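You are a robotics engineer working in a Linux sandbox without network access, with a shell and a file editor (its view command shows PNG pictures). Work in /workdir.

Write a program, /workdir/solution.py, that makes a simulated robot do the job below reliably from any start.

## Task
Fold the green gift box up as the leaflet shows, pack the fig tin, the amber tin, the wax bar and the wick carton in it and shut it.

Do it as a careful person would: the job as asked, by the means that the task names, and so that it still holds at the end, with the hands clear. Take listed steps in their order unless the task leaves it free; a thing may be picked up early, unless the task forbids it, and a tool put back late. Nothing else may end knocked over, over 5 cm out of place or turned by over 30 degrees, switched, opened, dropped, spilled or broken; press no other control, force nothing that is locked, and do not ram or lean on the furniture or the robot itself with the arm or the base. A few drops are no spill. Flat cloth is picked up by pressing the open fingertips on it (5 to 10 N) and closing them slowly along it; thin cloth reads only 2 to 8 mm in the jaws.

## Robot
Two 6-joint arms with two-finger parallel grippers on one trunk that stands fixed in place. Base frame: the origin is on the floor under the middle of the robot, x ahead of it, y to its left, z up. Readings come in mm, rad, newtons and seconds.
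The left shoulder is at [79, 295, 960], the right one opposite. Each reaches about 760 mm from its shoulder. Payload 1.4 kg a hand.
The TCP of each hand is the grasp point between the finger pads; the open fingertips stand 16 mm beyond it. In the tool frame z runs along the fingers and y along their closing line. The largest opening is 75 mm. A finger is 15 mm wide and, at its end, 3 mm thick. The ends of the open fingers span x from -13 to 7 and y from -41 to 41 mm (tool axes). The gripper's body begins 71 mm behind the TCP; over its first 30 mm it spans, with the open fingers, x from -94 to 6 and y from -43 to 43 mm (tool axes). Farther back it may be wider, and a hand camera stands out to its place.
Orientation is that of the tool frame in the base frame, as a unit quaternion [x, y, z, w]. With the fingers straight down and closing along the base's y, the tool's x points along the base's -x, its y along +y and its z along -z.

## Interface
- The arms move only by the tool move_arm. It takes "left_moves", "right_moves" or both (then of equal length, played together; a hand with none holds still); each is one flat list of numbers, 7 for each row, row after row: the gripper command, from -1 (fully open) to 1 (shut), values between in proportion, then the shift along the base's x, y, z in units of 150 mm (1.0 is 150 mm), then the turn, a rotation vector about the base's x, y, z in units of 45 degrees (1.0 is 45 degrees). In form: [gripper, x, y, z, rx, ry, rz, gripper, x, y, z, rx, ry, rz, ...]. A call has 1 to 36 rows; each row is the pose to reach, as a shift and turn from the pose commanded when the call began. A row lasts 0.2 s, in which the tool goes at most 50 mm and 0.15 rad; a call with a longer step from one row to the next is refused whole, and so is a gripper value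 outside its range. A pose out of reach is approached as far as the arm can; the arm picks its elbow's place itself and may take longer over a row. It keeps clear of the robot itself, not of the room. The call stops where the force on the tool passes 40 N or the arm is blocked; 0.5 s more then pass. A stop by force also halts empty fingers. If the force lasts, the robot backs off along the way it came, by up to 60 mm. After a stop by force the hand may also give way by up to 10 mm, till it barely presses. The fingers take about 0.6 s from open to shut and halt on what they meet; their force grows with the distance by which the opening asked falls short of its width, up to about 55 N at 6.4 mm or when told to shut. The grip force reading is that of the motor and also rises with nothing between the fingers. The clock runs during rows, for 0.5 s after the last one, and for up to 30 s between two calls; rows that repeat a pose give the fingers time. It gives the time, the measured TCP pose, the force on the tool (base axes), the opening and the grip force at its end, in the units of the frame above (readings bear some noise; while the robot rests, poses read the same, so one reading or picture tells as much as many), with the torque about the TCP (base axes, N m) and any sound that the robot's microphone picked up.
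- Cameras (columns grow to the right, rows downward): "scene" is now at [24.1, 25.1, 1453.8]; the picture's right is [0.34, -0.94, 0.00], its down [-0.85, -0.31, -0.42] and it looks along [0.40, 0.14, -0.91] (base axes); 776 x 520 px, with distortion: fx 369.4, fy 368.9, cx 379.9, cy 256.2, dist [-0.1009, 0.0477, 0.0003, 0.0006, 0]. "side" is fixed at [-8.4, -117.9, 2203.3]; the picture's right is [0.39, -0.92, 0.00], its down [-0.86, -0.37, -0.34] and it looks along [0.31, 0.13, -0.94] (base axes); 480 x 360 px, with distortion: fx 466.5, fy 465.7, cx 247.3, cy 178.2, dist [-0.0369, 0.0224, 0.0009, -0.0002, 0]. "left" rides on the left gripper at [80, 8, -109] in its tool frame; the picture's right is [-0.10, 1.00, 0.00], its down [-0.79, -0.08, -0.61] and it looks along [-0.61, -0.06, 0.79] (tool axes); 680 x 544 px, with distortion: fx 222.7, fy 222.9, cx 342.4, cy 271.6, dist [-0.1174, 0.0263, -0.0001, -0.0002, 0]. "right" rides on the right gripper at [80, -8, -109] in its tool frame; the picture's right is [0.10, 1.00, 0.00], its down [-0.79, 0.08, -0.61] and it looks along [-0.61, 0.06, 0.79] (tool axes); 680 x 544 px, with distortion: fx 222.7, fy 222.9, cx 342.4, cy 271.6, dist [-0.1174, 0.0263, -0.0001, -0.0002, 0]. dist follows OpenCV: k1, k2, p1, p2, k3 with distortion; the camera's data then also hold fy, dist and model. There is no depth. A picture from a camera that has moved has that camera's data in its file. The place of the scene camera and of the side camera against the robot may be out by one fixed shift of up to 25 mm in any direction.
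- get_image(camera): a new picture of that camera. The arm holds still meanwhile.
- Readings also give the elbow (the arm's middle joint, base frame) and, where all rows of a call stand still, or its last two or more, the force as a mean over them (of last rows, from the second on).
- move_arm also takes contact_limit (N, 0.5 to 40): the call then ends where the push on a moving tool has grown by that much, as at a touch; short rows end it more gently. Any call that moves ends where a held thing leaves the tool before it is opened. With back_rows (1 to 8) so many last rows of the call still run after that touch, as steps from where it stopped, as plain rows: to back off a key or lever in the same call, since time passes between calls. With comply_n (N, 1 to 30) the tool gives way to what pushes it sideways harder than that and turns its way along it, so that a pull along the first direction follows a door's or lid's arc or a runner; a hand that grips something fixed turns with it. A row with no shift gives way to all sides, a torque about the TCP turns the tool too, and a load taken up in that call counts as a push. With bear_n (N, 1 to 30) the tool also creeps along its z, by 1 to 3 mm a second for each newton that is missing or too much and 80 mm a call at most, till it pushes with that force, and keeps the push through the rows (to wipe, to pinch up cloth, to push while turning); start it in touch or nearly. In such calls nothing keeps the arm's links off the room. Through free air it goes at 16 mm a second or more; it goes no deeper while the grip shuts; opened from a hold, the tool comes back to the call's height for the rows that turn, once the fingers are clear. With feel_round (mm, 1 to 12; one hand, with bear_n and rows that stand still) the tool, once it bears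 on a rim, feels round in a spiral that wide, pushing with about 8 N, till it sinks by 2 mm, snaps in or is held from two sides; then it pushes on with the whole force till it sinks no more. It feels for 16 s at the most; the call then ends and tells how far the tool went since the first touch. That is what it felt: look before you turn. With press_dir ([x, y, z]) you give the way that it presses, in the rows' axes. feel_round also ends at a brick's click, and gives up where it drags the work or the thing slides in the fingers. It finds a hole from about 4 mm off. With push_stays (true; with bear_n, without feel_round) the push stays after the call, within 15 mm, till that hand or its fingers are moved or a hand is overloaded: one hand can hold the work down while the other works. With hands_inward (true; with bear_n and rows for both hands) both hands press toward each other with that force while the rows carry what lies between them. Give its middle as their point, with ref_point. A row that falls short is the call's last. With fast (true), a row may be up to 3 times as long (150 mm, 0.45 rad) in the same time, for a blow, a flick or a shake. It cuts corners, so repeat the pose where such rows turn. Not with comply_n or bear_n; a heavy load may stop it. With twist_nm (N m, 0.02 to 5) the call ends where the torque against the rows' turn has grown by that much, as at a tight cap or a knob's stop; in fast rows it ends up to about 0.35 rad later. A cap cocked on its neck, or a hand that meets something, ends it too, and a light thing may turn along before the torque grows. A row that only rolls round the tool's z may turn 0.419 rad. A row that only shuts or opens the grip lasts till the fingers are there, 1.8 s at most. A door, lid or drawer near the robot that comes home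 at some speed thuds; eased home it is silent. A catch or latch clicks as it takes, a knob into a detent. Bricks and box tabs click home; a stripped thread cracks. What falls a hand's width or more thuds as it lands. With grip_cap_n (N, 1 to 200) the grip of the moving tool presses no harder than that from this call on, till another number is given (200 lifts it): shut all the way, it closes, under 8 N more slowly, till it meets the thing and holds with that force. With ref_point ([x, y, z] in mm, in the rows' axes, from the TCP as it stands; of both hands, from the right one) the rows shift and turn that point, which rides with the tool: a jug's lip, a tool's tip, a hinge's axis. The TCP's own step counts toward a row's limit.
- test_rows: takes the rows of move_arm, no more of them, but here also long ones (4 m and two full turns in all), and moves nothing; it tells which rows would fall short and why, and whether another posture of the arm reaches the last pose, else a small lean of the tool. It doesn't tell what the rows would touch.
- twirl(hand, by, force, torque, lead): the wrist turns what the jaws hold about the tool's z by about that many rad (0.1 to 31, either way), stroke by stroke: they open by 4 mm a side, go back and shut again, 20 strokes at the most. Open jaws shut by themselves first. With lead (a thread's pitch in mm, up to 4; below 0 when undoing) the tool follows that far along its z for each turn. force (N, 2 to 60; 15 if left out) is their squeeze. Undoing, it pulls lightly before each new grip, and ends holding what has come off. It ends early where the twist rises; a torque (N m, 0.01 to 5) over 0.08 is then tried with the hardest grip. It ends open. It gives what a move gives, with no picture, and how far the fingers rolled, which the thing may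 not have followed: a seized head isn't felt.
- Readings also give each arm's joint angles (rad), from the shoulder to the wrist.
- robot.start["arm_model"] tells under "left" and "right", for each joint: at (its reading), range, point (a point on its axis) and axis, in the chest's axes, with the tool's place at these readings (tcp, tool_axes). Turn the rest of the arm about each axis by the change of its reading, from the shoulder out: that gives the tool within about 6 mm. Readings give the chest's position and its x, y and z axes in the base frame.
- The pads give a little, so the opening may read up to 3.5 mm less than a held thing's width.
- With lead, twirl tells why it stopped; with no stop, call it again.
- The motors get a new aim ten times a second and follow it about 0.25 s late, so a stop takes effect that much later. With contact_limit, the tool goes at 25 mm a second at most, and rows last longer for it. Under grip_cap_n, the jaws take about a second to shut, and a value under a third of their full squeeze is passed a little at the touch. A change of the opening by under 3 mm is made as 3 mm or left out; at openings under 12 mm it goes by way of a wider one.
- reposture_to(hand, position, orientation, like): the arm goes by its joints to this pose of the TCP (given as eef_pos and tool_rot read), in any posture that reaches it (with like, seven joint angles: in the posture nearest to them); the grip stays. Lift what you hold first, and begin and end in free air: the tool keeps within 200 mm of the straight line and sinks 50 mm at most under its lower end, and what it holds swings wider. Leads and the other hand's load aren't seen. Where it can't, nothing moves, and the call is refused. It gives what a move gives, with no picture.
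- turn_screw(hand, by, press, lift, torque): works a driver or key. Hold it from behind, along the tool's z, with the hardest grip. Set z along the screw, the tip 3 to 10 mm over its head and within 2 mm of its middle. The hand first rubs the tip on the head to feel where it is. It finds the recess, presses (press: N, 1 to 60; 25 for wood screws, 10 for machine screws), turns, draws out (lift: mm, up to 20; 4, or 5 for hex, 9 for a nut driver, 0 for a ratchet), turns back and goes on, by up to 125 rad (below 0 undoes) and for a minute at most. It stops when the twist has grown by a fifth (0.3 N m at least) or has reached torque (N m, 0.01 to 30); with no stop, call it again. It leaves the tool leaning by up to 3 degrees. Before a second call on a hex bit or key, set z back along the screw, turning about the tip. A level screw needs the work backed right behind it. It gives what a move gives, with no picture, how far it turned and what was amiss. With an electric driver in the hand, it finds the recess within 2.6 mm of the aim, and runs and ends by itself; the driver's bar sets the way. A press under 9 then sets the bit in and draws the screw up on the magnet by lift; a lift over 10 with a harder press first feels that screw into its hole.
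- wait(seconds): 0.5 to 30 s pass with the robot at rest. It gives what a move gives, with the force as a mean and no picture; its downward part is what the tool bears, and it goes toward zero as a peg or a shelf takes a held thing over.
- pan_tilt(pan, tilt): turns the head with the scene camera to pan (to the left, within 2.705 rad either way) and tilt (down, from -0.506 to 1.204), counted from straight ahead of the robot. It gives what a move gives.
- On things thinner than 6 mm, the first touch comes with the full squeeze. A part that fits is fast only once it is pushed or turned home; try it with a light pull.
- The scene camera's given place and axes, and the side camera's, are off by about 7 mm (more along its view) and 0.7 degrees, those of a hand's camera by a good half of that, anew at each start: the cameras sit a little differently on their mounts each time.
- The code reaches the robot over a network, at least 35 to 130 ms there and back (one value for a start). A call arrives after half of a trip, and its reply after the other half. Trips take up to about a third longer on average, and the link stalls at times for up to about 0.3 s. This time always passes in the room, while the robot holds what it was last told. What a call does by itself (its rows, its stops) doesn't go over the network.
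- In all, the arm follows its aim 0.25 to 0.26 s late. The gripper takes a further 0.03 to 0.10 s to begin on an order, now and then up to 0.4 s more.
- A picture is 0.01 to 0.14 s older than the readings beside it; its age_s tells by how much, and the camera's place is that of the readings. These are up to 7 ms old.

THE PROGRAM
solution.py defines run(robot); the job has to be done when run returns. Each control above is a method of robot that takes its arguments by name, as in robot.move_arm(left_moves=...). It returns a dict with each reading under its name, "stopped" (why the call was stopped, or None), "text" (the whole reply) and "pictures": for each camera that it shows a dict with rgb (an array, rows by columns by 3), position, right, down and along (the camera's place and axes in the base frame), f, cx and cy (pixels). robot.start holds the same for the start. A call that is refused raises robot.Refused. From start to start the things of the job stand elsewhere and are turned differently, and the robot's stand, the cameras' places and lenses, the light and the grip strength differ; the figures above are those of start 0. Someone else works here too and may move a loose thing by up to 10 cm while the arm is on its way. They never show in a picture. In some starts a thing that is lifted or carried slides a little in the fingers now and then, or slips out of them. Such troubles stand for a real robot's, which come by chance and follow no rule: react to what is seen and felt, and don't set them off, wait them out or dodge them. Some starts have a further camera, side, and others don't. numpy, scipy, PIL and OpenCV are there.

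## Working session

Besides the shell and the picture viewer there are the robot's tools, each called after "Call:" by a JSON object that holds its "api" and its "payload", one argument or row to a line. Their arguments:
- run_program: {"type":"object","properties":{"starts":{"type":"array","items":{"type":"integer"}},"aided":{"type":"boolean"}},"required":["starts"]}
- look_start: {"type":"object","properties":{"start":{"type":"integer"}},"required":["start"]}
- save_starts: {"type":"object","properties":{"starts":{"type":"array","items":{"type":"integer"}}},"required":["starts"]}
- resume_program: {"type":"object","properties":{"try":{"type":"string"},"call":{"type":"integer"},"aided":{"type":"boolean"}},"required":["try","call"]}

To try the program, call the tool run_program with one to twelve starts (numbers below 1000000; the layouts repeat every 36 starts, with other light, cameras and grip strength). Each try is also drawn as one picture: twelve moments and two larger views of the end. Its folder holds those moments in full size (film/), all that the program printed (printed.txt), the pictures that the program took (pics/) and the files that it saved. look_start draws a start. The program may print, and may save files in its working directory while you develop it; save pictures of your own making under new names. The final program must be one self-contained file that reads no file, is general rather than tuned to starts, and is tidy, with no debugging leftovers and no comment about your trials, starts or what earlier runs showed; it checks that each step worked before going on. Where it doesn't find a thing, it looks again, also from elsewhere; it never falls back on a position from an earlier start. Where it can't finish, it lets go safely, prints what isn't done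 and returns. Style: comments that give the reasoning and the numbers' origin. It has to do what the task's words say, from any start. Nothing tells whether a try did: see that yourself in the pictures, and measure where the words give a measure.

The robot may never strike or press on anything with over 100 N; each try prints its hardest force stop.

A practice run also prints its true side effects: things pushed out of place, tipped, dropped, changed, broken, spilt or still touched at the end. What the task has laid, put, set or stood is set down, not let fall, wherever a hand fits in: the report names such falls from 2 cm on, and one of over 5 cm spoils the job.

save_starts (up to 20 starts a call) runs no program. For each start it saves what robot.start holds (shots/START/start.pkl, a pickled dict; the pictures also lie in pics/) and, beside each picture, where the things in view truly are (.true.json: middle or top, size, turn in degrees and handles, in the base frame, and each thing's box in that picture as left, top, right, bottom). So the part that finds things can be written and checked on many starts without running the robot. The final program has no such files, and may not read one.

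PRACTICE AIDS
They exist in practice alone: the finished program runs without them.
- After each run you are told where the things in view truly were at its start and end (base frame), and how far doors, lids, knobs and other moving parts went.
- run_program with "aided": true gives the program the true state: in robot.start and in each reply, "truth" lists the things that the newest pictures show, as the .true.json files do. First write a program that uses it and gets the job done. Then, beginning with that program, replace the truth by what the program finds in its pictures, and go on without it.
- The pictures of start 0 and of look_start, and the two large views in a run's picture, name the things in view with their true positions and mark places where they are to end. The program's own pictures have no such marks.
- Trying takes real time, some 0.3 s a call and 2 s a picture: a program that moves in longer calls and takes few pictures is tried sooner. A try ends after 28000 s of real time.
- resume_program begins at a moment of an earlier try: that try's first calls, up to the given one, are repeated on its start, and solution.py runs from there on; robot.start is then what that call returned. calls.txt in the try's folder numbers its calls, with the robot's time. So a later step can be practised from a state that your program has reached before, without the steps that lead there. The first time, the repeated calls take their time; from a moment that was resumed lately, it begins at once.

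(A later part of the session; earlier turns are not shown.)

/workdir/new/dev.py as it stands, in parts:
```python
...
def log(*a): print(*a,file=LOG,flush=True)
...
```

Call:
{"api": "run_program", "payload": {
  "starts": [13],
  "aided": true
}}

```text
start 13: the program ran to its end; ended at 528 s after 269 calls; force stops 0; side effects: none; picture: runs/084_start13/film.png
truly, at the start (base frame, mm): green gift box middle [398.0, -27.0, 741.0], turned -88.0 degrees; fig tin middle [269.0, -210.0, 749.0], turned -6.0 degrees; green gift box inside top [400.0, -27.0, 742.0], turned -88.0 degrees; amber tin middle [400.0, -235.0, 749.0], turned 120.0 degrees; wax bar middle [327.0, 194.0, 749.0], turned -88.0 degrees; wick carton middle [246.0, 240.0, 749.0], turned -96.0 degrees; green gift box right side middle [403.0, -138.0, 741.0], turned to -0.0 degrees (shut 90.0, open 0.0); green gift box right front ear middle [311.0, -141.0, 741.0], turned to -0.0 degrees (shut 90.0, open 0.0); green gift box left side middle [394.0, 83.0, 741.0], turned to -0.0 degrees (shut 90.0, open 0.0); green gift box left front ear middle [302.0, 80.0, 741.0], turned to -0.0 degrees (shut 90.0, open 0.0); green gift box right back ear middle [492.0, -134.0, 741.0], turned to 0.0 degrees (shut 90.0, open 0.0); green gift box front wall middle [308.0, -31.0, 741.0], turned to -0.0 degrees (shut 90.0, open 0.0); green gift box left back ear middle [483.0, 87.0, 741.0], turned to 0.0 degrees (shut 90.0, open 0.0); green gift box wall top middle [281.0, -32.0, 741.0], turned to -0.0 degrees (shut 90.0, open 0.0); green gift box inner wall middle [254.0, -33.0, 741.0], turned to -0.0 degrees (shut 90.0, open 0.0); green gift box back wall middle [488.0, -24.0, 741.0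], turned to -0.0 degrees (shut 90.0, open 0.0)
truly, at the end (base frame, mm): green gift box middle [411.0, 20.0, 741.0], turned -178.0 degrees; fig tin middle [252.0, -263.0, 749.0], turned -159.0 degrees; green gift box inside top [411.0, 19.0, 743.0], turned -178.0 degrees; amber tin middle [332.0, -320.0, 749.0], turned 15.0 degrees; wax bar middle [317.0, 342.0, 749.0], turned 45.0 degrees; wick carton middle [246.0, 240.0, 749.0], turned -96.0 degrees; green gift box lid flap middle [420.0, -236.0, 741.0], turned to 0.0 degrees (shut 90.0, open 0.0); green gift box wall top middle [407.0, 122.0, 778.0], turned to 17.7 degrees (shut 90.0, open 0.0); green gift box inner wall middle [407.0, 106.0, 796.0], turned to 77.0 degrees (shut 90.0, open 0.0); green gift box right lid wing middle [317.0, -162.0, 741.0], turned to 0.1 degrees (shut 90.0, open 0.0); green gift box lid middle [417.0, -155.0, 741.0], turned to 0.2 degrees (shut 90.0, open 0.0); green gift box front wall middle [408.0, 103.0, 758.0], turned to 43.9 degrees (shut 90.0, open 0.0); green gift box right front ear middle [347.0, 81.0, 770.0], turned to 89.3 degrees (shut 90.0, open 0.0); green gift box left front ear middle [470.0, 86.0, 770.0], turned to 88.3 degrees (shut 90.0, open 0.0); green gift box left lid wing middle [518.0, -155.0, 742.0], turned to 1.0 degrees (shut 90.0, open 0.0); green gift box back wall middle [414.0, -70.0, 741.0], turned to -0.2 degrees (shut 90.0, open 0.0)
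truly, parts that move: green gift box right side turns from 90 (shut) to 0 (open) degrees: -0 at the start, -0 to 145.4 on the way, 80.2 at the end; green gift box right front ear turns from 90 (shut) to 0 (open) degrees: -0 at the start, -21.5 to 167.6 on the way, 89.3 at the end; green gift box left side turns from 90 (shut) to 0 (open) degrees: -0 at the start, -0 to 144.4 on the way, 79.4 at the end; green gift box left front ear turns from 90 (shut) to 0 (open) degrees: -0 at the start, -18.9 to 165.8 on the way, 88.3 at the end; green gift box right back ear turns from 90 (shut) to 0 (open) degrees: 0 at the start, -21.5 to 172 on the way, 92.4 at the end; green gift box front wall turns from 90 (shut) to 0 (open) degrees: -0 at the start, -0 to 90.7 on the way, 43.9 at the end; green gift box left back ear turns from 90 (shut) to 0 (open) degrees: 0 at the start, -18.9 to 172 on the way, 91.5 at the end; green gift box wall top turns from 90 (shut) to 0 (open) degrees: -0 at the start, -8.6 to 97.9 on the way, 17.7 at the end
fold the left side: the left side lies too flat for a finger to get under it
fold and lock the front wall: the left arm is too short
```

```bash
cd /workdir; cat > L <<'E'
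#!/bin/sh
# L run [width] [grep-out pattern]
d=$(ls -d /workdir/runs/${1}* | tail -1); grep -v "${3:-^ \.}" $d/log.txt | cut -c1-${2:-150}
E
./L 084 130 | tail -n +1 | head -120
```

```text
   look 4 s  310/313  box [385 -8] 2 off [-13 19 -1] 0.2  
   look 6 l  274/301 [-8 29 -1] box [384 -25] 2 off [-14 2 -1] -0.3  
   look 8 l  226/271 [-3 4 -1] box [383 -30] 2 off [-15 -3 -1] 0.2  
   look 10 l  196/229 [-2 -2 -1] box [382 -30] 2 off [-16 -3 -1] 0.4  
   look 12 l  153/203 [-0 -2 -1] box [383 -30] 2 off [-15 -3 -1] 0.4  
   look 15 r  292/323 [-11 -9 -2] box [385 -27] 3 off [-13 -0 -1] 0.9  
   look 17 r  240/296 [-2 -4 -2] box [384 -28] 3 off [-14 -1 -1] 0.6  
   look 19 r  187/231 [-0 2 1] box [383 -29] 2 off [-15 -2 -1] 0.4  
   look 21 r  148/199 [1 -0 -3] box [384 -27] 2 off [-14 -0 -2] 0.5  
   sight 22 fig tin 0.96 [255 -214 132] off [1 -4] z 749.0 tilt 0
   sight 22 amber tin 0.96 [386 -238 171] off [0 -3] z 749.0 tilt 0
   sight 22 wax bar 0.96 [309 192 92] off [-4 -1] z 749.0 tilt 0
   sight 22 wick carton 0.96 [229 239 85] off [-3 -1] z 749.0 tilt 0
SAVED survey at call 22
PLAN [184 -400] [564 168 0] ('left', 'left', 0, 0) [380 0 0]1.0 [380 20 -88]0.9 [370 0 -122]1.0 [360 -20 -48]1.0 [370 0 -88]1.0 [3
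TRY fold the left side 0 call 22
   look 25 l  131/187 [0 1 0] box [384 -27] 2 off [-14 -0 -2] 0.5  
   look 34 l  139/169 [2 -2 -0] box [382 -25] 2 off [-16 -0 -2] 0.2 ls=0(0) 
BLOCKED the left side lies too flat for a finger to get under it
   look 39 s  312/313  box [383 -25] 2 off [-15 -0 -2] 0.3 ls=3(0) 
  => fold the left side False | 
TRY fold the left side 1 call 39
   look 42 l  131/186 [-2 -1 0] box [385 -24] 2 off [-13 1 -2] 0.3  
   look 51 l  126/137 [4 1 -0] box [383 -25] 2 off [-15 -0 -1] 0.5 ls=13(12) 
   look 58 s  283/296  box [384 -25] 2 off [-14 -0 -1] 0.4 lfe=0(-5) ls=79(79) lbe=0(-5) OFF
  => fold the left side True | ls=79 lfe=-5 lbe=-5
TRY put the amber tin aside 0 call 58
   sight 60 amber tin 0.97 [386 -236 6] off [-0 -1] z 749.0 tilt 0
   sight 68 amber tin 0.97 [319 -324 70] off [1 -4] z 749.0 tilt 0
  => put the amber tin aside True | ls=79 lfe=-5 lbe=-5
TRY fold the right side 0 call 68
   look 71 l  173/217 [0 2 0] box [384 -26] 2 off [-14 -1 -1] 0.4 lfe=0(-5) lbe=0(-5) OFF
   look 76 l  175/214 [1 1 0] box [379 -1] 0 off [-14 0 -1] 1.0 lfe=0(-5) lbe=0(-5) OFF
   look 80 r  128/192 [1 -0 1] box [378 -1] -0 off [-15 0 -1] 0.8 lfe=0(-5) OFF
   look 89 r  125/147 [5 -1 1] box [377 1] -1 off [-15 2 -1] 0.0 rs=12(13) lfe=0(-5) lbe=0(-5) OFF
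   look 96 s  248/274  box [377 -0] -1 off [-15 1 -1] 0.3 rs=80(80) rfe=0(-7) lfe=0(-5) rbe=0(-7) OFF
  => fold the right side True | rs=80 rfe=-7 ls=77 lfe=-5 rbe=-7 lbe=-5
SAVED sides at call 96
TRY fold the left front ear 0 call 96
   look 104 s  278/312  box [377 0] -1 off [-15 1 -1] 0.2 rfe=0(-7) lfe=90(88) rbe=0(-7) OFF
  => fold the left front ear True | rs=80 rfe=-7 ls=70 lfe=88 rbe=-7 lbe=-5
TRY fold the left back ear 0 call 104
   look 112 s  296/327  box [377 0] -1 off [-15 1 -1] 0.2 rfe=0(-7) rbe=0(-7) lbe=90(92) OFF
  => fold the left back ear True | rs=79 rfe=-7 ls=70 lfe=88 rbe=-7 lbe=92
TRY fold the right front ear 0 call 112
   look 120 s  334/358  box [377 -1] -1 off [-15 -0 -1] 0.3 rfe=91(89) rbe=0(-7) OFF
  => fold the right front ear True | rs=70 rfe=89 ls=70 lfe=88 rbe=-7 lbe=92
TRY fold the right back ear 0 call 120
   look 128 s  357/366  box [376 1] -1 off [-15 -1 -1] 0.5 rbe=90(93) 
  => fold the right back ear True | rs=68 rfe=89 ls=75 lfe=88 rbe=93 lbe=92
SAVED ears at call 128
TRY put the fig tin aside 0 call 128
   sight 130 fig tin 0.96 [256 -210 86] off [2 1] z 749.0 tilt 0
   sight 138 fig tin 0.96 [240 -265 78] off [2 -0] z 749.0 tilt 0
  => put the fig tin aside True | rs=68 rfe=89 ls=75 lfe=88 rbe=93 lbe=92
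TRY put the wax bar aside 0 call 138
   sight 141 wax bar 0.97 [313 196 92] off [1 3] z 749.0 tilt 0
   sight 149 wax bar 0.96 [300 343 46] off [-2 2] z 749.0 tilt 0
  => put the wax bar aside True | rs=68 rfe=89 ls=75 lfe=88 rbe=93 lbe=92
TRY fold and lock the front wall 0 call 149
   look 151 l  216/277 [-1 -1 0] box [377 1] -2 off [-14 -1 -2] 0.4  
LIMIT left -9.0
BLOCKED the left arm is too short
   look 157 s  350/406  box [374 23] -87 off [-15 1 -2] -0.1 wt=1(0) iw=1(0) fw=1(0) 
  => fold and lock the front wall False | rs=68 rfe=89 ls=74 lfe=88 rbe=93 lbe=92
TRY fold and lock the front wall 1 call 157
   look 159 r  178/215 [2 -2 -2] box [375 23] -87 off [-14 1 -2] -0.3  
   look 165 l  260/281 [-3 -0 -1] box [377 21] -88 off [-14 -1 -3] 0.1 tilt 1  
   look 183 l  77/97 [-2 -7 0] box [385 19] -87 off [-9 1 -1] 0.6 wt=78(9) iw=101(3) fw=90(80) OFF
   look 194 s  389/423  box [380 19] -88 off [-15 1 -1] 0.5 wt=1(7) iw=1(1) fw=56(51) OFF
  => fold and lock the front wall False | rs=80 rfe=89 ls=74 lfe=88 rbe=92 fw=51 lbe=92 wt=7
TRY fold and lock the front wall 2 call 194
   look 196 r  162/215 [-1 -0 0] box [380 18] -87 off [-15 0 -1] 0.6 wt=1(7) OFF
   look 202 l  236/268 [0 -1 -1] box [381 18] -88 off [-16 -2 -3] -0.1 tilt 1 wt=1(7) OFF
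    STOP 209 row 3 (left hand): the held thing left the tool; the comman
    STOP 214 row 4 (left hand): the held thing left the tool; the comman
    STOP 215 row 2 (left hand): the held thing left the tool; the comman
    STOP 216 row 2 (left hand): the held thing left the tool; the comman
   look 222 l  86/121 [-7 -12 0] box [394 11] -88 off [-8 -11 -1] 0.4 iw=101(61) lbe=100(92) wt=79(51) fw=96(53) lfe=94(87) OFF
   look 233 s  383/408  box [389 14] -88 off [-14 -1 -1] 0.2 wt=52(49) iw=59(62) fw=50(52) 
  => fold and lock the front wall False | rs=81 rfe=89 ls=81 lfe=90 rbe=92 fw=52 lbe=92 wt=49 iw=62
TRY fold and lock the front wall 3 call 233
   look 235 r  145/201 [0 -1 -0] box [390 14] -88 off [-13 -1 -1] 0.3 lbe=99(92) OFF
   look 241 l  239/288 [2 -0 -1] box [389 16] -88 off [-15 -1 -2] -0.5 tilt 1 lbe=99(92) OFF
   look 257 l  127/160 [0 -10 -1] box [399 17] -88 off [-8 2 -1] 0.2 tilt 1 wt=78(19) iw=101(79) fw=81(44) OFF
   look 268 s  424/478  box [395 20] -88 off [-16 -0 -0] 0.0 wt=44(18) iw=59(77) fw=40(44) OFF
  => fold and lock the front wall False | rs=80 rfe=89 ls=79 lfe=88 rbe=92 fw=44 lbe=92 wt=18 iw=77
END Unfinished could not fold and lock the front wall

FINAL rs=80 rfe=89 ls=79 lfe=88 rbe=92 fw=44 lbe=92 wt=18 iw=77 bw=-0 rw=0 lw=1 l=0 f=0 [277 -169 8] [337 -91 8] [-325 -83 8] [-22
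```

```bash
cd /workdir; awk '/TRY fold the left side 0/,/TRY put the amber/' runs/084*/log.txt | grep '^ \.' | sed -n '3,8p;17,22p' | cut -c1-110; awk '/TRY fold and lock the front wall 0/,/TRY fold and lock the front wall 2/' runs/084*/log.txt | cut -c1-120
```

```text
 . 26  l [0 101 0] is [-4 104 -3] F [-2 4 23] w65.0 g2  
 . 27  l [-0 96 14] is [-1 92 8] F [-0 0 20] w40.3 g0  BOX[398 -25 741 2 0]
 . 28  l [-0 99 55] is [0 100 54] F [4 -4 1] w75.0 g0  
 . 29  l [-14 253 116] is [-13 252 114] F [1 1 -1] w75.0 g0  
 . 30  r [-0 -15 14] is [-1 -16 15] F [-1 -0 2] w0.0 g42  
 . 31  r [-0 -15 0] is [-4 -16 -2] F [-1 -2 16] w0.0 g43  
 . 43  l [0 100 0] is [-9 102 -4] F [2 -0 24] w65.7 g4  
 . 44  l [0 96 14] is [-4 94 8] F [0 -1 20] w37.4 g0  ls=12
 . 45  l [0 99 55] is [1 99 55] F [4 -3 -1] w75.0 g0  
 . 46  l [-16 250 116] is [-18 248 115] F [3 -0 -1] w75.0 g0  
 . 47  r [0 -15 14] is [-1 -12 15] F [-1 -1 1] w0.0 g44  
 . 48  r [0 -15 0] is [-2 -14 -1] F [-0 -1 14] w0.0 g45  
TRY fold and lock the front wall 0 call 149
 . 150  l [-0 105 76] is [-0 103 75] F [0 -0 1] w39.5 g0  
   look 151 l  216/277 [-1 -1 0] box [377 1] -2 off [-14 -1 -2] 0.4  
 . 152  l [0 92 20] is [-0 94 20] F [1 1 2] w39.5 g0  
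 . 153  l [0 92 20] is [-0 93 20] F [0 0 2] w1.5 g58  ls=74
 . 154  l [94 25 20] is [95 25 19] F [-9 4 2] w1.5 g58  BOX[393 21 741 -88 0]
LIMIT left -9.0
 . 154  l [-0 109 75] is [-0 93 19] F [-4 -8 2] w1.5 g58  
BLOCKED the left arm is too short
 . 155  l [-0 93 19] is [-2 94 18] F [-3 -7 1] w21.5 g0  
 . 156  l [-205 -14 123] is [-206 -15 120] F [1 3 -1] w21.5 g0  BOX[389 22 741 -87 0]
   look 157 s  350/406  box [374 23] -87 off [-15 1 -2] -0.1 wt=1(0) iw=1(0) fw=1(0) 
  => fold and lock the front wall False | rs=68 rfe=89 ls=74 lfe=88 rbe=93 lbe=92
TRY fold and lock the front wall 1 call 157
 . 158  r [25 -117 78] is [25 -119 78] F [-0 -0 2] w40.3 g0  
   look 159 r  178/215 [2 -2 -2] box [375 23] -87 off [-14 1 -2] -0.3  
 . 160  r [25 -94 19] is [27 -94 19] F [2 -2 2] w40.3 g0  
 . 161  r [25 -94 19] is [26 -93 20] F [1 -2 2] w1.5 g58  
 . 162  r [25 -85 21] is [26 -83 23] F [3 -5 2] w1.5 g58  rs=92 BOX[391 22 743 -88 1]
 . 163  l [-181 -60 25] is [-182 -62 23] F [0 0 2] w0.0 g42  
 . 164  l [-177 -60 7] is [-179 -63 6] F [-0 -1 1] w0.0 g42  
   look 165 l  260/281 [-3 -0 -1] box [377 21] -88 off [-14 -1 -3] 0.1 tilt 1  
 . 166  r [28 -85 43] is [31 -85 40] F [-2 3 -1] w1.5 g58  bw=2 BOX[390 16 759 -88 6]
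 . 167  l [-154 -60 4] is [-154 -62 4] F [-0 -2 0] w0.0 g42  
 . 168  r [25 -85 21] is [26 -85 19] F [1 -1 14] w1.7 g58  bw=0 fw=21 iw=8 wt=9 BOX[394 19 741 -88 0]
 . 168  l [-144 -60 29] is [-143 -60 29] F [-1 -1 -3] w0.0 g42  
 . 169  l [-105 -60 14] is [-103 -61 16] F [-3 -1 1] w0.0 g42  fw=42 iw=10 wt=10
 . 170  l [-90 -60 30] is [-85 -60 32] F [-3 -1 -3] w0.0 g42  fw=59 iw=6 wt=6
 . 171  l [-67 -60 36] is [-70 -60 34] F [-5 -2 0] w0.0 g43  fw=81 iw=1 wt=1
 . 172  l [-62 -60 40] is [-82 -69 18] F [-3 -0 2] w31.9 g0  fw=83
 . 173  l [-52 -60 24] is [-81 -69 12] F [-8 -2 5] w39.3 g0  fw=90 lfe=90
 . 174  l [-52 -60 20] is [-81 -69 13] F [-7 -2 4] w32.9 g0  
 . 175  l [-53 -60 15] is [-84 -69 18] F [-10 -2 5] w28.1 g0  iw=7 lfe=93 wt=13
 . 176  l [-57 -60 4] is [-85 -69 20] F [-10 -4 10] w21.5 g0  iw=8 lfe=95 wt=19
 . 177  l [-60 -60 4] is [-83 -66 19] F [-4 -1 9] w14.8 g0  
 . 178  l [-62 -60 4] is [-80 -63 16] F [-2 -0 6] w7.2 g0  wt=17
 . 179  l [-63 -60 10] is [-78 -63 16] F [-5 -1 1] w4.2 g0  iw=10 wt=18
 . 180  l [-63 -60 10] is [-80 -63 17] F [-7 -3 2] w7.8 g0  iw=8
 . 181  l [-80 -60 12] is [-84 -61 14] F [2 3 -0] w11.8 g0  iw=6 lfe=93 wt=14
 . 182  l [-80 55 70] is [-82 51 71] F [1 2 1] w0.0 g45  fw=80 iw=3 lfe=88 wt=9
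   look 183 l  77/97 [-2 -7 0] box [385 19] -87 off [-9 1 -1] 0.6 wt=78(9) iw=101(3) fw=90(80) OFF
 . 184  l [-61 55 50] is [-69 52 54] F [-6 -6 3] w0.0 g44  fw=91 lfe=92
 . 185  l [-61 55 50] is [-73 41 27] F [-1 -0 2] w0.0 g44  
 . 186  l [-61 55 50] is [-75 39 21] F [-0 2 8] w0.0 g44  wt=11
 . 187  l [-61 55 50] is [-75 38 20] F [-2 -2 15] w0.0 g44  
 . 188  l [-61 55 50] is [-75 38 18] F [-2 -1 20] w0.0 g44  
 . 189  l [-61 55 90] is [-66 53 87] F [-1 -0 -2] w0.0 g44  fw=88 lfe=89 wt=8
 . 190  l [-207 -17 119] is [-208 -18 117] F [0 -2 -0] w0.0 g44  fw=51
 . 191  r [25 -86 21] is [24 -91 21] F [-1 2 -1] w1.5 g58  
 . 192  r [25 -86 84] is [24 -86 83] F [-0 1 -2] w39.5 g0  rs=80
 . 193  r [242 -38 119] is [244 -39 118] F [-0 -3 -0] w39.5 g0  
   look 194 s  389/423  box [380 19] -88 off [-15 1 -1] 0.5 wt=1(7) iw=1(1) fw=56(51) OFF
  => fold and lock the front wall False | rs=80 rfe=89 ls=74 lfe=88 rbe=92 fw=51 lbe=92 wt=7
TRY fold and lock the front wall 2 call 194
```

```bash
cd /workdir; ls; wc -l new/*.py; cat mk.sh; cat L; cat tmp/e.py
```

```text
D
L
__pycache__
mk.sh
new
old1
pics
runs
shots
solution.py
src
start0
tmp
  247 new/a_geo.py
  221 new/b_vis.py
  159 new/b_wfind.py
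  294 new/c_rig.py
  360 new/d_moves.py
  105 new/dev.py
   97 new/e_plan.py
  466 new/f_steps.py
 1949 total
cd /workdir/new; cat a_geo.py b_vis.py b_wfind.py c_rig.py [def]_*.py dev.py ../tmp/e.py > /workdir/solution.py; cd ..; python -m py_compile solution.py
#!/bin/sh
# L run [width] [grep-out pattern]
d=$(ls -d /workdir/runs/${1}* | tail -1); grep -v "${3:-^ \.}" $d/log.txt | cut -c1-${2:-150}
def run(robot): devrun(robot)
```

```bash
cd /workdir; cat new/a_geo.py; cat new/c_rig.py
```

```text
import re
from collections import namedtuple
from copy import copy
from itertools import product

import cv2
import numpy as np
from scipy.optimize import least_squares
from scipy.spatial import cKDTree
from scipy.spatial.distance import cdist
from scipy.spatial.transform import Rotation

# Lengths are in mm, forces in N, the folds' and the tool's angles in degrees, joints in rad.
HANDS = ("left", "right")
OTHER = {"left": "right", "right": "left"}
SIDE = {"left": 1, "right": -1}
X, Y, Z = np.eye(3)
TABLE = 740.0                    # height of the table top
DOWN = np.diag([-1.0, 1, -1])    # tool axes with the fingers straight down, closing along y
TIP = (1.5, 0, 16)               # middle of the fingers' ends in the tool frame


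class Unfinished(Exception):
    """A step that cannot be got done."""


def turned(vector):
    """Matrix of a rotation vector (rad)."""
    return cv2.Rodrigues(np.array(vector, float))[0]


def turn_of(matrix):
    """Rotation vector (rad) of a matrix."""
    return Rotation.from_matrix(matrix).as_rotvec()


def rx(degrees):
    return turned(np.radians(degrees) * X)


def ry(degrees):
    return turned(np.radians(degrees) * Y)


def rz(degrees):
    return turned(np.radians(degrees) * Z)


def heading(degrees):
    return rz(degrees)[:, 0]


def wrap(degrees, period=360):
    return (degrees + period / 2) % period - period / 2


def lean(azimuth, tilt, yaw=0):
    """Attitude of a hand that is turned by yaw and whose fingers point tilt off plumb toward azimuth."""
    return turned(np.radians(tilt) * heading(azimuth - 90)) @ rz(yaw)


def ruler(degrees):
    """Cosine and sine of an angle."""
    return heading(degrees)[:2]


# ---------------------------------------------------------------- arms

# Link lengths and joint ranges are those of robot.start["arm_model"]; the left arm mirrors the right.
SHOULDER = np.array([60, -300, 960.0])
WRIST_TO_TCP = np.array([44, 0, 166.3])
UPPER_ARM, FOREARM = 264.0, np.array([245, 0, 60.0])
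TOOL_AT_ZERO = np.array([[0, 0, 1], [0, 1, 0], [-1, 0, 0.0]])
MIRROR = np.diag([1.0, -1, 1])
JOINT_LOW = np.array([-2.583, -1.536, 0.035, -1.536, 0.035, -2.059])
JOINT_HIGH = np.array([3.019, 2.059, 3.054, 1.536, 3.107, 2.059])


def chain(hand, q):
    """TCP, tool axes, a point on each joint's axis and these axes."""
    A = turned(q[0] * Z)
    pitch = q[1] + q[2] - np.pi / 2
    shoulder = SHOULDER + 20 * A[:, 0]
    elbow = shoulder + A @ turned(q[1] * Y)[:, 2] * UPPER_ARM
    wrist = elbow + A @ turned(pitch * Y) @ FOREARM
    B = A @ turned((pitch + q[3]) * Y)
    knuckle = wrist + 74 * B[:, 0]
    R = B @ turned((np.pi / 2 - q[4]) * Z) @ turned(q[5] * X) @ TOOL_AT_ZERO
    p = knuckle + R @ WRIST_TO_TCP
    points = np.array([SHOULDER, shoulder, elbow, wrist, knuckle, knuckle])
    axes = np.array([Z, A[:, 1], A[:, 1], A[:, 1], -B[:, 2], R[:, 2]])
    if hand == "left":
        return MIRROR @ p, MIRROR @ R @ MIRROR, points @ MIRROR, -axes @ MIRROR
    return p, R, points, axes


def forward(hand, q):
    return chain(hand, q)[:2]


def inverse(hand, p, R):
    """Joint angles for a pose of the TCP, or None where the arm is too short."""
    if hand == "left":
        p, R = MIRROR @ p, MIRROR @ R @ MIRROR
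    w = p - R @ WRIST_TO_TCP - SHOULDER
    q1 = np.arctan2(w[1], w[0])
    A = turned(q1 * Z)
    z = A.T @ R[:, 2]
    q5 = np.pi / 2 - np.arcsin(np.clip(z[1], -1, 1))
    pitch = np.arctan2(-z[2], z[0])
    pitch += 2 * np.pi * (pitch < -np.pi / 2)
    M = (A @ turned(pitch * Y) @ turned((np.pi / 2 - q5) * Z)).T @ R @ TOOL_AT_ZERO.T
    out, up = np.hypot(w[0], w[1]) - 20 - 74 * np.cos(pitch), w[2] + 74 * np.sin(pitch)
    span, fore = np.hypot(out, up), np.linalg.norm(FOREARM)
    c = (UPPER_ARM ** 2 + fore ** 2 - span ** 2) / (2 * UPPER_ARM * fore)
    if abs(c) > 1:
        return None
    q2 = np.arctan2(out, up) - np.arccos((UPPER_ARM ** 2 + span ** 2 - fore ** 2) / (2 * UPPER_ARM * span))
    q3 = np.pi - np.arccos(c) + np.arctan2(FOREARM[2], FOREARM[0])
    return np.array([q1, q2, q3, pitch - (q2 + q3 - np.pi / 2), q5, np.arctan2(M[2, 1], M[1, 1])])


# Corners of the gripper's racks and body, of its camera and of the wrist, in the tool frame.
HULL = np.array([(x, y, z) for xs, half, zs in (((-80, 6), 50, (-55, -71)), ((-94, 6), 43, (-71, -101)),
                                                ((65, 95), 22, (-95, -125)), ((-74, -14), 30, (-166, -200)))
                 for x in np.linspace(*xs, 3) for y in (-half, 0, half) for z in zs], float)


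def room(p, R):
    """How far (mm) the hand stays off the table and off what the robot keeps clear of by itself: the
    plate that the arms stand on (below z = 865, behind x = 165) and 75 mm round the shoulders."""
    x, y, z = (p + HULL @ R.T).T
    shoulders = np.maximum(np.hypot(x - SHOULDER[0], np.abs(y) + SHOULDER[1]) - 75, z - 1060)
    return min(np.maximum(x - 165, z - 865).min(), shoulders.min(), z.min() - TABLE)


def bones(hand, p, R):
    """Points along the forearm, the wrist and the gripper."""
    points = chain(hand, inverse(hand, p, R))[2]
    joints = points[2], points[3], points[4], p + R @ (-44, 0, -80)
    return np.concatenate([np.linspace(a, b, n) for a, b, n in zip(joints, joints[1:], (10, 4, 4))])


def leeway(hand, p, R):
    """How far (rad) the nearest joint is from its end at a pose; below zero it is out of reach."""
    q = inverse(hand, p, R)
    return -9.0 if q is None else min((q - JOINT_LOW).min(), (JOINT_HIGH - q).min())


# ---------------------------------------------------------------- the blank

# The box's frame: origin on the table under the middle of the floor, u toward the lid, v to the
# left, z up. The outlines are measured on the flat blank.
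CARD = 1.5
HALF_U, HALF_V, WALL = 65.5, 86.2, 48.6


def panel(parent, pivot, axis, outline, flip=1):
    outline = np.array(outline, float)[::flip] * [1, flip]
    return parent, np.array([pivot[0], flip * pivot[1], 0.0]), np.array([flip * axis[0], axis[1], 0.0]), outline


def strip(u0, u1, half0, half1):
    return [(u0, -half0), (u1, -half1), (u1, half1), (u0, half0)]


# name: the panel that it hangs on, a point of the crease, the axis that folds it inward, outline
PANELS = {
    "floor": panel(None, (0, 0), (0, 0), strip(-HALF_U, HALF_U, HALF_V, HALF_V)),
    "front wall": panel("floor", (-HALF_U, 0), (0, 1), strip(-114.1, -HALF_U, HALF_V, HALF_V)),
    "wall top": panel("front wall", (-114.1, 0), (0, 1), strip(-120, -114.1, 84, 84)),
    "inner wall": panel("wall top", (-120, 0), (0, 1), [
        (-165.8, -81.2), (-120, -84), (-120, 84), (-165.8, 81.2), (-165.8, 65), (-168, 63), (-168, 31),
        (-165.8, 29), (-165.8, -29), (-168, -31), (-168, -63), (-165.8, -65)]),
    "back wall": panel("floor", (HALF_U, 0), (0, -1), strip(HALF_U, 114, 84.5, 84.5)),
    "lid": panel("back wall", (114, 0), (0, -1), strip(114, 237.2, 82.1, 82.1)),
    "flap": panel("lid", (237.2, 0), (0, -1), strip(237.2, 277.3, 77, 65.5)),
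}
for _hand, _flip in SIDE.items():
    PANELS[_hand + " side"] = panel("floor", (0, HALF_V), (1, 0), [
        (-62.7, HALF_V), (62.7, HALF_V), (62.7, 135.1), (-62.7, 135.1)], _flip)
    PANELS[_hand + " front ear"] = panel(_hand + " side", (-62.7, 0), (0, 1), [
        (-121, 90), (-62.7, 90), (-62.7, 133.5), (-103.5, 133.5), (-121, 124.2)], _flip)
    PANELS[_hand + " back ear"] = panel(_hand + " side", (62.7, 0), (0, -1), [
        (62.7, 90), (117, 90), (117, 124.2), (99.5, 133.4), (62.7, 133.4)], _flip)
    PANELS[_hand + " wing"] = panel("lid", (0, 82.1), (1, 0), [
        (120.5, 82.1), (231.4, 82.1), (215.3, 122.7), (167, 122.7), (150, 115.5), (137, 106.3), (125.5, 93)], _flip)
FOLDS = list(PANELS)[1:]


def frames(folds):
    """For each panel, the turn and shift that take its flat outline to its place in the box's frame."""
    out = {"floor": (np.eye(3), CARD / 2 * Z)}
    for name in FOLDS:
        parent, pivot, axis, _ = PANELS[name]
        (R0, t0), R = out[parent], turned(np.radians(folds.get(name, 0)) * axis)
        out[name] = R0 @ R, R0 @ (pivot - R @ pivot) + t0
    return out


def hangs_on(name, fold):
    return name is not None and (name == fold or hangs_on(PANELS[name][0], fold))


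def within(outline, points):
    a, b = outline, np.roll(outline, -1, 0)
    x, y = points[:, :1], points[:, 1:2]
    with np.errstate(all="ignore"):
        crossed = ((a[:, 1] > y) != (b[:, 1] > y)) & (x < (b - a)[:, 0] * (y - a[:, 1]) / (b - a)[:, 1] + a[:, 0])
    return crossed.sum(1) % 2 == 1


def sample_rims(step=4.0):
    """Points along all outlines: their panel, place, direction, and whether the card is cut there."""
    rows = []
    for name, (*_, outline) in PANELS.items():
        for a, b in zip(outline, np.roll(outline, -1, 0)):
            length = np.linalg.norm(b - a)
            n = int((length - 3) / step)
            rows += [(name, (*a + (b - a) * (1.5 + (i + 0.5) * (length - 3) / n) / length, 0), (*(b - a) / length, 0))
                     for i in range(n)]
    names, points, along = (np.array(column) for column in zip(*rows))
    beyond = points + 0.2 * np.cross(along, Z)
    creased = np.zeros(len(names), bool)
    for name, (parent, *_, outline) in PANELS.items():
        joined = [n for n in PANELS if n == parent or PANELS[n][0] == name]
        creased |= np.isin(names, joined) & within(outline, beyond)
    return names, points, along, ~creased


RIM_PANEL, RIM_POINT, RIM_ALONG, RIM_CUT = sample_rims()


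def sight_lines(placed, eye, points, own=None):
    """Whether the rays from the eye through the points meet card: before the point, and anywhere."""
    rays = points - eye
    before, anywhere = np.zeros((2, len(points)), bool)
    for name, (R, t) in placed.items():
        e, d = (eye - t) @ R, rays @ R
        with np.errstate(all="ignore"):
            s = -e[2] / d[:, 2]
        met = within(PANELS[name][3], e + d * s[:, None]) & (s > 0) & (own != name)
        anywhere |= met
        before |= met & ((1 - s) * np.linalg.norm(rays, axis=1) > 2)
    return before, anywhere


# ---------------------------------------------------------------- the robot

# Measured on the arms: how far each joint trails its command (rad), and its stiffness (N m/rad).
FRICTION = np.array([0.005, 0.012, 0.008, 0.007, 0.006, 0.007])
STIFFNESS = np.array([80, 80, 80, 20, 20, 10.0])

# One Kalman filter holds all that the readings do not tell: each arm's fixed joint errors, a
# smaller part of them that only holds near the posture of the last look, the scene camera's error
# (mm, rad) and the box's pose (mm, rad).
FIXED = {"left": slice(0, 6), "right": slice(6, 12)}
LOCAL = {"left": slice(12, 18), "right": slice(18, 24)}
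SCENE, BOX = slice(24, 30), slice(30, 36)
FIXED_SD = np.radians([1, 1, 1, 2.5, 2.5, 2.5])
LOCAL_SD = np.radians([0.15, 0.15, 0.2, 0.3, 0.3, 0.3])
SCENE_SD = np.repeat([15, np.radians(1)], 3)
VIEW_SD = np.repeat([0.4, np.radians(0.15)], 3)


def between(a, b, f):
    """The pose that lies the fraction f of the way from a to b, with whatever numbers follow it."""
    return (a[0] + f * (b[0] - a[0]), turned(f * turn_of(b[1] @ a[1].T)) @ a[1],
            *(u + f * (v - u) for u, v in zip(a[2:], b[2:])))


class Blocked(Exception):
    """A move that ended early, or a look that does not show what it should: the step has to begin anew."""


class Rig:
    """Moves the hands to true poses, given in the box's frame, and keeps track of the box."""

    def __init__(self, robot):
        self.robot = robot
        self.x = np.zeros(36)
        self.P = np.diag(np.r_[FIXED_SD, FIXED_SD, LOCAL_SD, LOCAL_SD, SCENE_SD, np.zeros(6)] ** 2)
        self.folds, self.play = dict.fromkeys(FOLDS, 0.0), {}
        self.parked, self.clamped, self.goods, self.heard = set(), False, {}, ""
        self.table = self.leaflet = self.stand = None
        self.read(robot.start)
        self.looked_at = dict(self.q)
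        self.sent, self.aim, self.slack, self.mount = {}, {}, {}, {}
        for hand in HANDS:
            self.settle(hand, 75)

    def read(self, reply):
        self.reply = reply
        self.heard += str(reply.get("heard", ""))
        self.q = {hand: np.delete(np.array(reply[hand + "_joint angles"]), 2) for hand in HANDS}

    def reading(self, hand):
        return np.array(self.reply[hand + "_eef_pos"]), Rotation.from_quat(self.reply[hand + "_tool_rot"]).as_matrix()

    def opening(self, hand):
        return self.reply[hand + "_grip_width"]

    def force(self, hand):
        return np.array(self.reply.get(hand + "_mean force", self.reply[hand + "_ft_force"])) @ self.box()[0]

    def settle(self, hand, width):
        """Takes the hand's measured pose as the commanded one, as the robot does after a stop."""
        self.sent[hand] = self.reading(hand)
        self.aim[hand] = (*self.pose(hand), width, np.zeros(6))
        self.slack[hand] = np.zeros(6)

    # ---- what is known

    def nearness(self, hand, q):
        return np.exp(-np.sum((q - self.looked_at[hand]) ** 2) / 1.5)

    def error(self, hand, q, x):
        return x[FIXED[hand]] + self.nearness(hand, q) * x[LOCAL[hand]]

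    def pose(self, hand, x=None):
        """The true pose of a TCP in the base frame."""
        return forward(hand, self.q[hand] + self.error(hand, self.q[hand], self.x if x is None else x))

    def box(self, x=None):
        b = (self.x if x is None else x)[BOX]
        return turned([b[3], b[4], 0]) @ turned(b[5] * Z), b[:3] + TABLE * Z

    def where(self, hand, point=TIP):
        """A point of the tool in the box's frame."""
        (p, R), (B, origin) = self.pose(hand), self.box()
        return (p + R @ point - origin) @ B

    def attitude(self, hand):
        return self.box()[0].T @ self.aim[hand][1] @ DOWN

    def placed(self):
        """The box's x, y and yaw."""
        return np.array([*self.x[BOX][:2], np.degrees(self.x[BOX][5])])

    def place(self, pose):
        self.x[BOX][[0, 1, 5]] = *pose[:2], np.radians(pose[2])

    def at_stand(self, shift, turn):
        off = self.placed() - self.stand
        return np.hypot(*off[:2]) < shift and abs(off[2]) < turn

    def rims(self):
        """Points some 12 mm apart on all rims of the card, in the base frame."""
        B, origin = self.box()
        return rim_points(frames(self.folds), RIM_POINT[::3], RIM_PANEL[::3]) @ B.T + origin

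    def ceiling(self):
        """A height over the table at which fingertips pass over all of the card."""
        return max(75, self.rims()[:, 2].max() - TABLE + 25)

    def unsure(self, shift, turn):
        """Allows for the box having slid by about so many mm and degrees."""
        self.P[BOX, BOX] += np.diag([shift, shift, 0, 0, 0, np.radians(turn)]) ** 2

    def camera(self, name, view, x=None):
        """The true axes and place of a camera in the base frame."""
        x = self.x if x is None else x
        if name == "scene":
            return turned(x[SCENE][3:]) @ view.given[0], view.given[1] + x[SCENE][:3]
        (p, R), (Rm, tm) = self.pose(name, x), self.mount[name]
        return R @ Rm, p + R @ tm

    def picture(self, name):
        view = View(self.robot.get_image(camera=name)["pictures"][name])
        view.given = view.R, view.t
        return view

    def over_table(self, name, view=None):
        """A view with its true pose, counted so that the table top is at its nominal height."""
        view = view or self.picture(name)
        view.R, t = self.camera(name, view)
        view.t = t - self.x[BOX][2] * Z
        return view

    def look(self, name, loose=None, guesses=({},), view=None):
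        """Measures the box in a picture, with the folds that have play or are given as loose (by their
        standard deviation). Each guess is a set of angles to start from. Returns the fit."""
        view, loose = view or self.picture(name), {**self.play, **(loose or {})}
        errors = {hand: self.error(hand, self.q[hand], self.x) for hand in HANDS}
        if name in HANDS:
            keep, part = self.nearness(name, self.q[name]), LOCAL[name]
            self.x[part] *= keep
            self.P[part] *= keep
            self.P[:, part] *= keep
            self.P[part, part] += np.diag((1 - keep ** 2) * LOCAL_SD ** 2)
            self.looked_at[name] = self.q[name]

        def relative(x):
            (R, t), (B, origin) = self.camera(name, view, x), self.box(x)
            return B.T @ R, (t - origin) @ B

        def change(x):
            R, t = relative(x)
            return np.r_[t - t0, turn_of(R @ R0.T)]

        view.R, view.t = R0, t0 = relative(self.x)
        H = np.stack([change(self.x + 1e-4 * e) / 1e-4 for e in np.eye(len(self.x))], 1)
        for seeds in ((0,), range(2 + 16 // len(guesses))):
            doubt = H @ self.P @ H.T + np.diag(VIEW_SD ** 2)
            fit = best_fit(fit_blank(view, doubt, {**self.folds, **guess}, loose, seed) for guess in guesses for seed in seeds)
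            self.last = view, fit
            if fit is None or len(fit.fits) < 40:
                return None
            # Right fits find over 70 % of the rims that are in the open, wrong ones under 60 %.
            if fit.fits.mean() > 0.63:
                break
            self.unsure(10, 4)
            loose = {fold: max(sd, 6) for fold, sd in loose.items()}
        else:
            raise Blocked("the box is not as expected")
        correction, left_over, folds = fit[:3]
        gain = self.P @ H.T @ np.linalg.inv(doubt)
        x0 = self.x
        for _ in range(3):
            self.x = self.x + gain @ (correction - change(self.x) + H @ (self.x - x0)) - (self.x - x0)
        self.P = self.P - gain @ (doubt - left_over) @ gain.T
        self.P = (self.P + self.P.T) / 2
        self.folds = folds
        for hand, (p, R, *rest) in self.aim.items():
            q = inverse(hand, p, R) + self.error(hand, self.q[hand], self.x) - errors[hand]
            self.aim[hand] = (*forward(hand, q), *rest)
        return fit

    # ---- moving

    def at(self, place, attitude, width=None, point=TIP, push=(0, 0, 0)):
        """A waypoint: a point of the tool at a place in the box's frame, pushing there with a force."""
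        B, origin = self.box()
        R, force = B @ attitude @ DOWN, B @ push
        return origin + B @ place - R @ point, R, width, np.r_[force, np.cross(R @ point, force) / 1000]

    def sample(self, ways, step, turn):
        """Cuts the hands' ways into rows that keep in time with each other."""
        rows, last = {hand: [] for hand in ways}, {hand: self.aim[hand] for hand in ways}
        for k in range(max(map(len, ways.values()))):
            legs, n = {}, 1
            for hand, way in ways.items():
                a, (p, R, width, wrench) = last[hand], way[min(k, len(way) - 1)]
                last[hand] = b = p, R, a[2] if width is None else width, wrench
                r, qa, qb = turn_of(R @ a[1].T), inverse(hand, *a[:2]), inverse(hand, p, R)
                # A wide roll goes the way round that the wrist can take, which may be the longer one.
                roll = 0 if qa is None or qb is None else abs(qb[5] - qa[5])
                legs[hand] = a, b, (qa, qb) if roll > 1.5 else None
                n = max(n, np.linalg.norm(p - a[0]) / step,
                        max(np.linalg.norm(r), roll * (roll > 1.5)) / turn + np.linalg.norm((wrench - a[3])[:3]) / 8)
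            for hand, (a, b, q) in legs.items():
                for f in np.linspace(0, 1, int(np.ceil(n - 1e-6)) + 1)[1:]:
                    p, R, *rest = between(a, b, f)
                    rows[hand].append((p, forward(hand, q[0] + f * (q[1] - q[0]))[1] if q else R, *rest))
        return rows

    def commands(self, hand, rows):
        """The poses to command so that the soft arm gets to the rows' poses and pushes as asked."""
        def joints(p, R, _, wrench):
            q = inverse(hand, p, R)
            if q is None:
                raise Blocked(f"the {hand} arm is too short")
            _, _, points, axes = chain(hand, q)
            return q + (np.cross(axes, (p - points) / 1000) @ wrench[:3] + axes @ wrench[3:]) / STIFFNESS

        before, out = joints(*self.aim[hand]), []
        for row in rows:
            q = joints(*row)
            self.slack[hand] = np.clip(self.slack[hand] + 3 * (q - before), -FRICTION, FRICTION)
            before = q
            out.append((*forward(hand, q - self.error(hand, q, self.x) + self.slack[hand]), 1 - row[2] / 37.5))
        return out

    def move(self, ways, step=35, turn=0.12, rest=1, carrying=False, **options):
        """Leads each hand through its waypoints, by at most step mm and turn rad a row."""
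        self.parked -= set(ways)
        aims = {hand: r + r[-1:] * rest for hand, r in self.sample(ways, step, turn).items()}
        commands = {hand: self.commands(hand, r) for hand, r in aims.items()}
        done, count = 0, len(next(iter(aims.values())))
        while done < count:
            rows, last = [], {hand: (*self.sent[hand], commands[hand][done][2]) for hand in aims}
            for k in range(done, count):
                now = {hand: c[k] for hand, c in commands.items()}
                # The robot takes 50 mm and 0.15 rad a row at the most, and 36 rows a call.
                n = 1 + int(max(max(np.linalg.norm(now[hand][0] - last[hand][0]) / 49,
                                    np.linalg.norm(turn_of(now[hand][1] @ last[hand][1].T)) / 0.147) for hand in aims))
                if len(rows) + n > 36:
                    break
                rows += [(k, {hand: between(last[hand], now[hand], (i + 1) / n) for hand in aims}) for i in range(n)]
                last = now
            self.read(self.robot.move_arm(**options, **{hand + "_moves": [
                float(v) for p, R, grip in (row[hand] for _, row in rows)
                for v in (np.clip(grip, -1, 1), *(p - self.sent[hand][0]) / 150, *turn_of(R @ self.sent[hand][1].T) / (np.pi / 4))]
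                for hand in aims}))
            options.pop("grip_cap_n", None)
            stop = self.reply["stopped"] or next((f"the {hand} arm falls short" for hand in aims
                                                  if f"{hand} hand out of reach" in self.reply["text"]), "")
            row = re.search(r"in row (\d+)", stop)
            k = rows[min(int(row[1]), len(rows)) - 1 if row else -1][0]
            for hand in aims:
                self.aim[hand], self.sent[hand] = aims[hand][k], last[hand][:2]
            if not stop:
                done = k + 1
            elif carrying or "left the tool" not in stop:
                for hand in HANDS:
                    self.settle(hand, self.aim[hand][2])
                raise Blocked(stop)
            else:
                # Card that gives way between the fingers is also reported as a thing that has left them.
                # Any stop takes the push off both hands, so the other one gets its command anew.
                for hand in HANDS:
                    aims.setdefault(hand, [self.aim[hand]] * count)
                    commands.setdefault(hand, [(*self.sent[hand], 1 - self.aim[hand][2] / 37.5)] * count)
                    self.sent[hand] = self.reading(hand)
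                done = max(k, done + 1) if done < count - 1 else done

    def jump(self, hand, waypoint):
        """Goes through free air by the joints; this also makes the commanded pose exactly known."""
        q = inverse(hand, *waypoint[:2])
        p, R = forward(hand, q - self.error(hand, q, self.x))
        self.read(self.robot.reposture_to(hand=hand, position=p.tolist(), orientation=Rotation.from_matrix(R).as_quat().tolist()))
        self.settle(hand, self.aim[hand][2])
        self.sent[hand], self.aim[hand] = (p, R), (*waypoint[:2], *self.aim[hand][2:])
        self.parked.discard(hand)

    def park(self, hand):
        """Takes a hand up and aside, leaning away from the box so that the scene camera sees all of it."""
        if hand not in self.parked:
            rest = np.array([360, SIDE[hand] * 230, TABLE + self.ceiling() + 55]), rx(-20 * SIDE[hand]) @ DOWN
            self.move({hand: [*Hand(self, hand).rise(), (*rest, None, np.zeros(6))]})
            self.parked.add(hand)

    def stand_back(self):
        """Takes both arms out of the scene camera's view of the table."""
        for hand in HANDS:
            if self.pose(hand)[0][2] < 940:
                self.park(hand)
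            self.jump(hand, (np.array([260, SIDE[hand] * 370, 1000]), DOWN))
            self.parked.add(hand)
```

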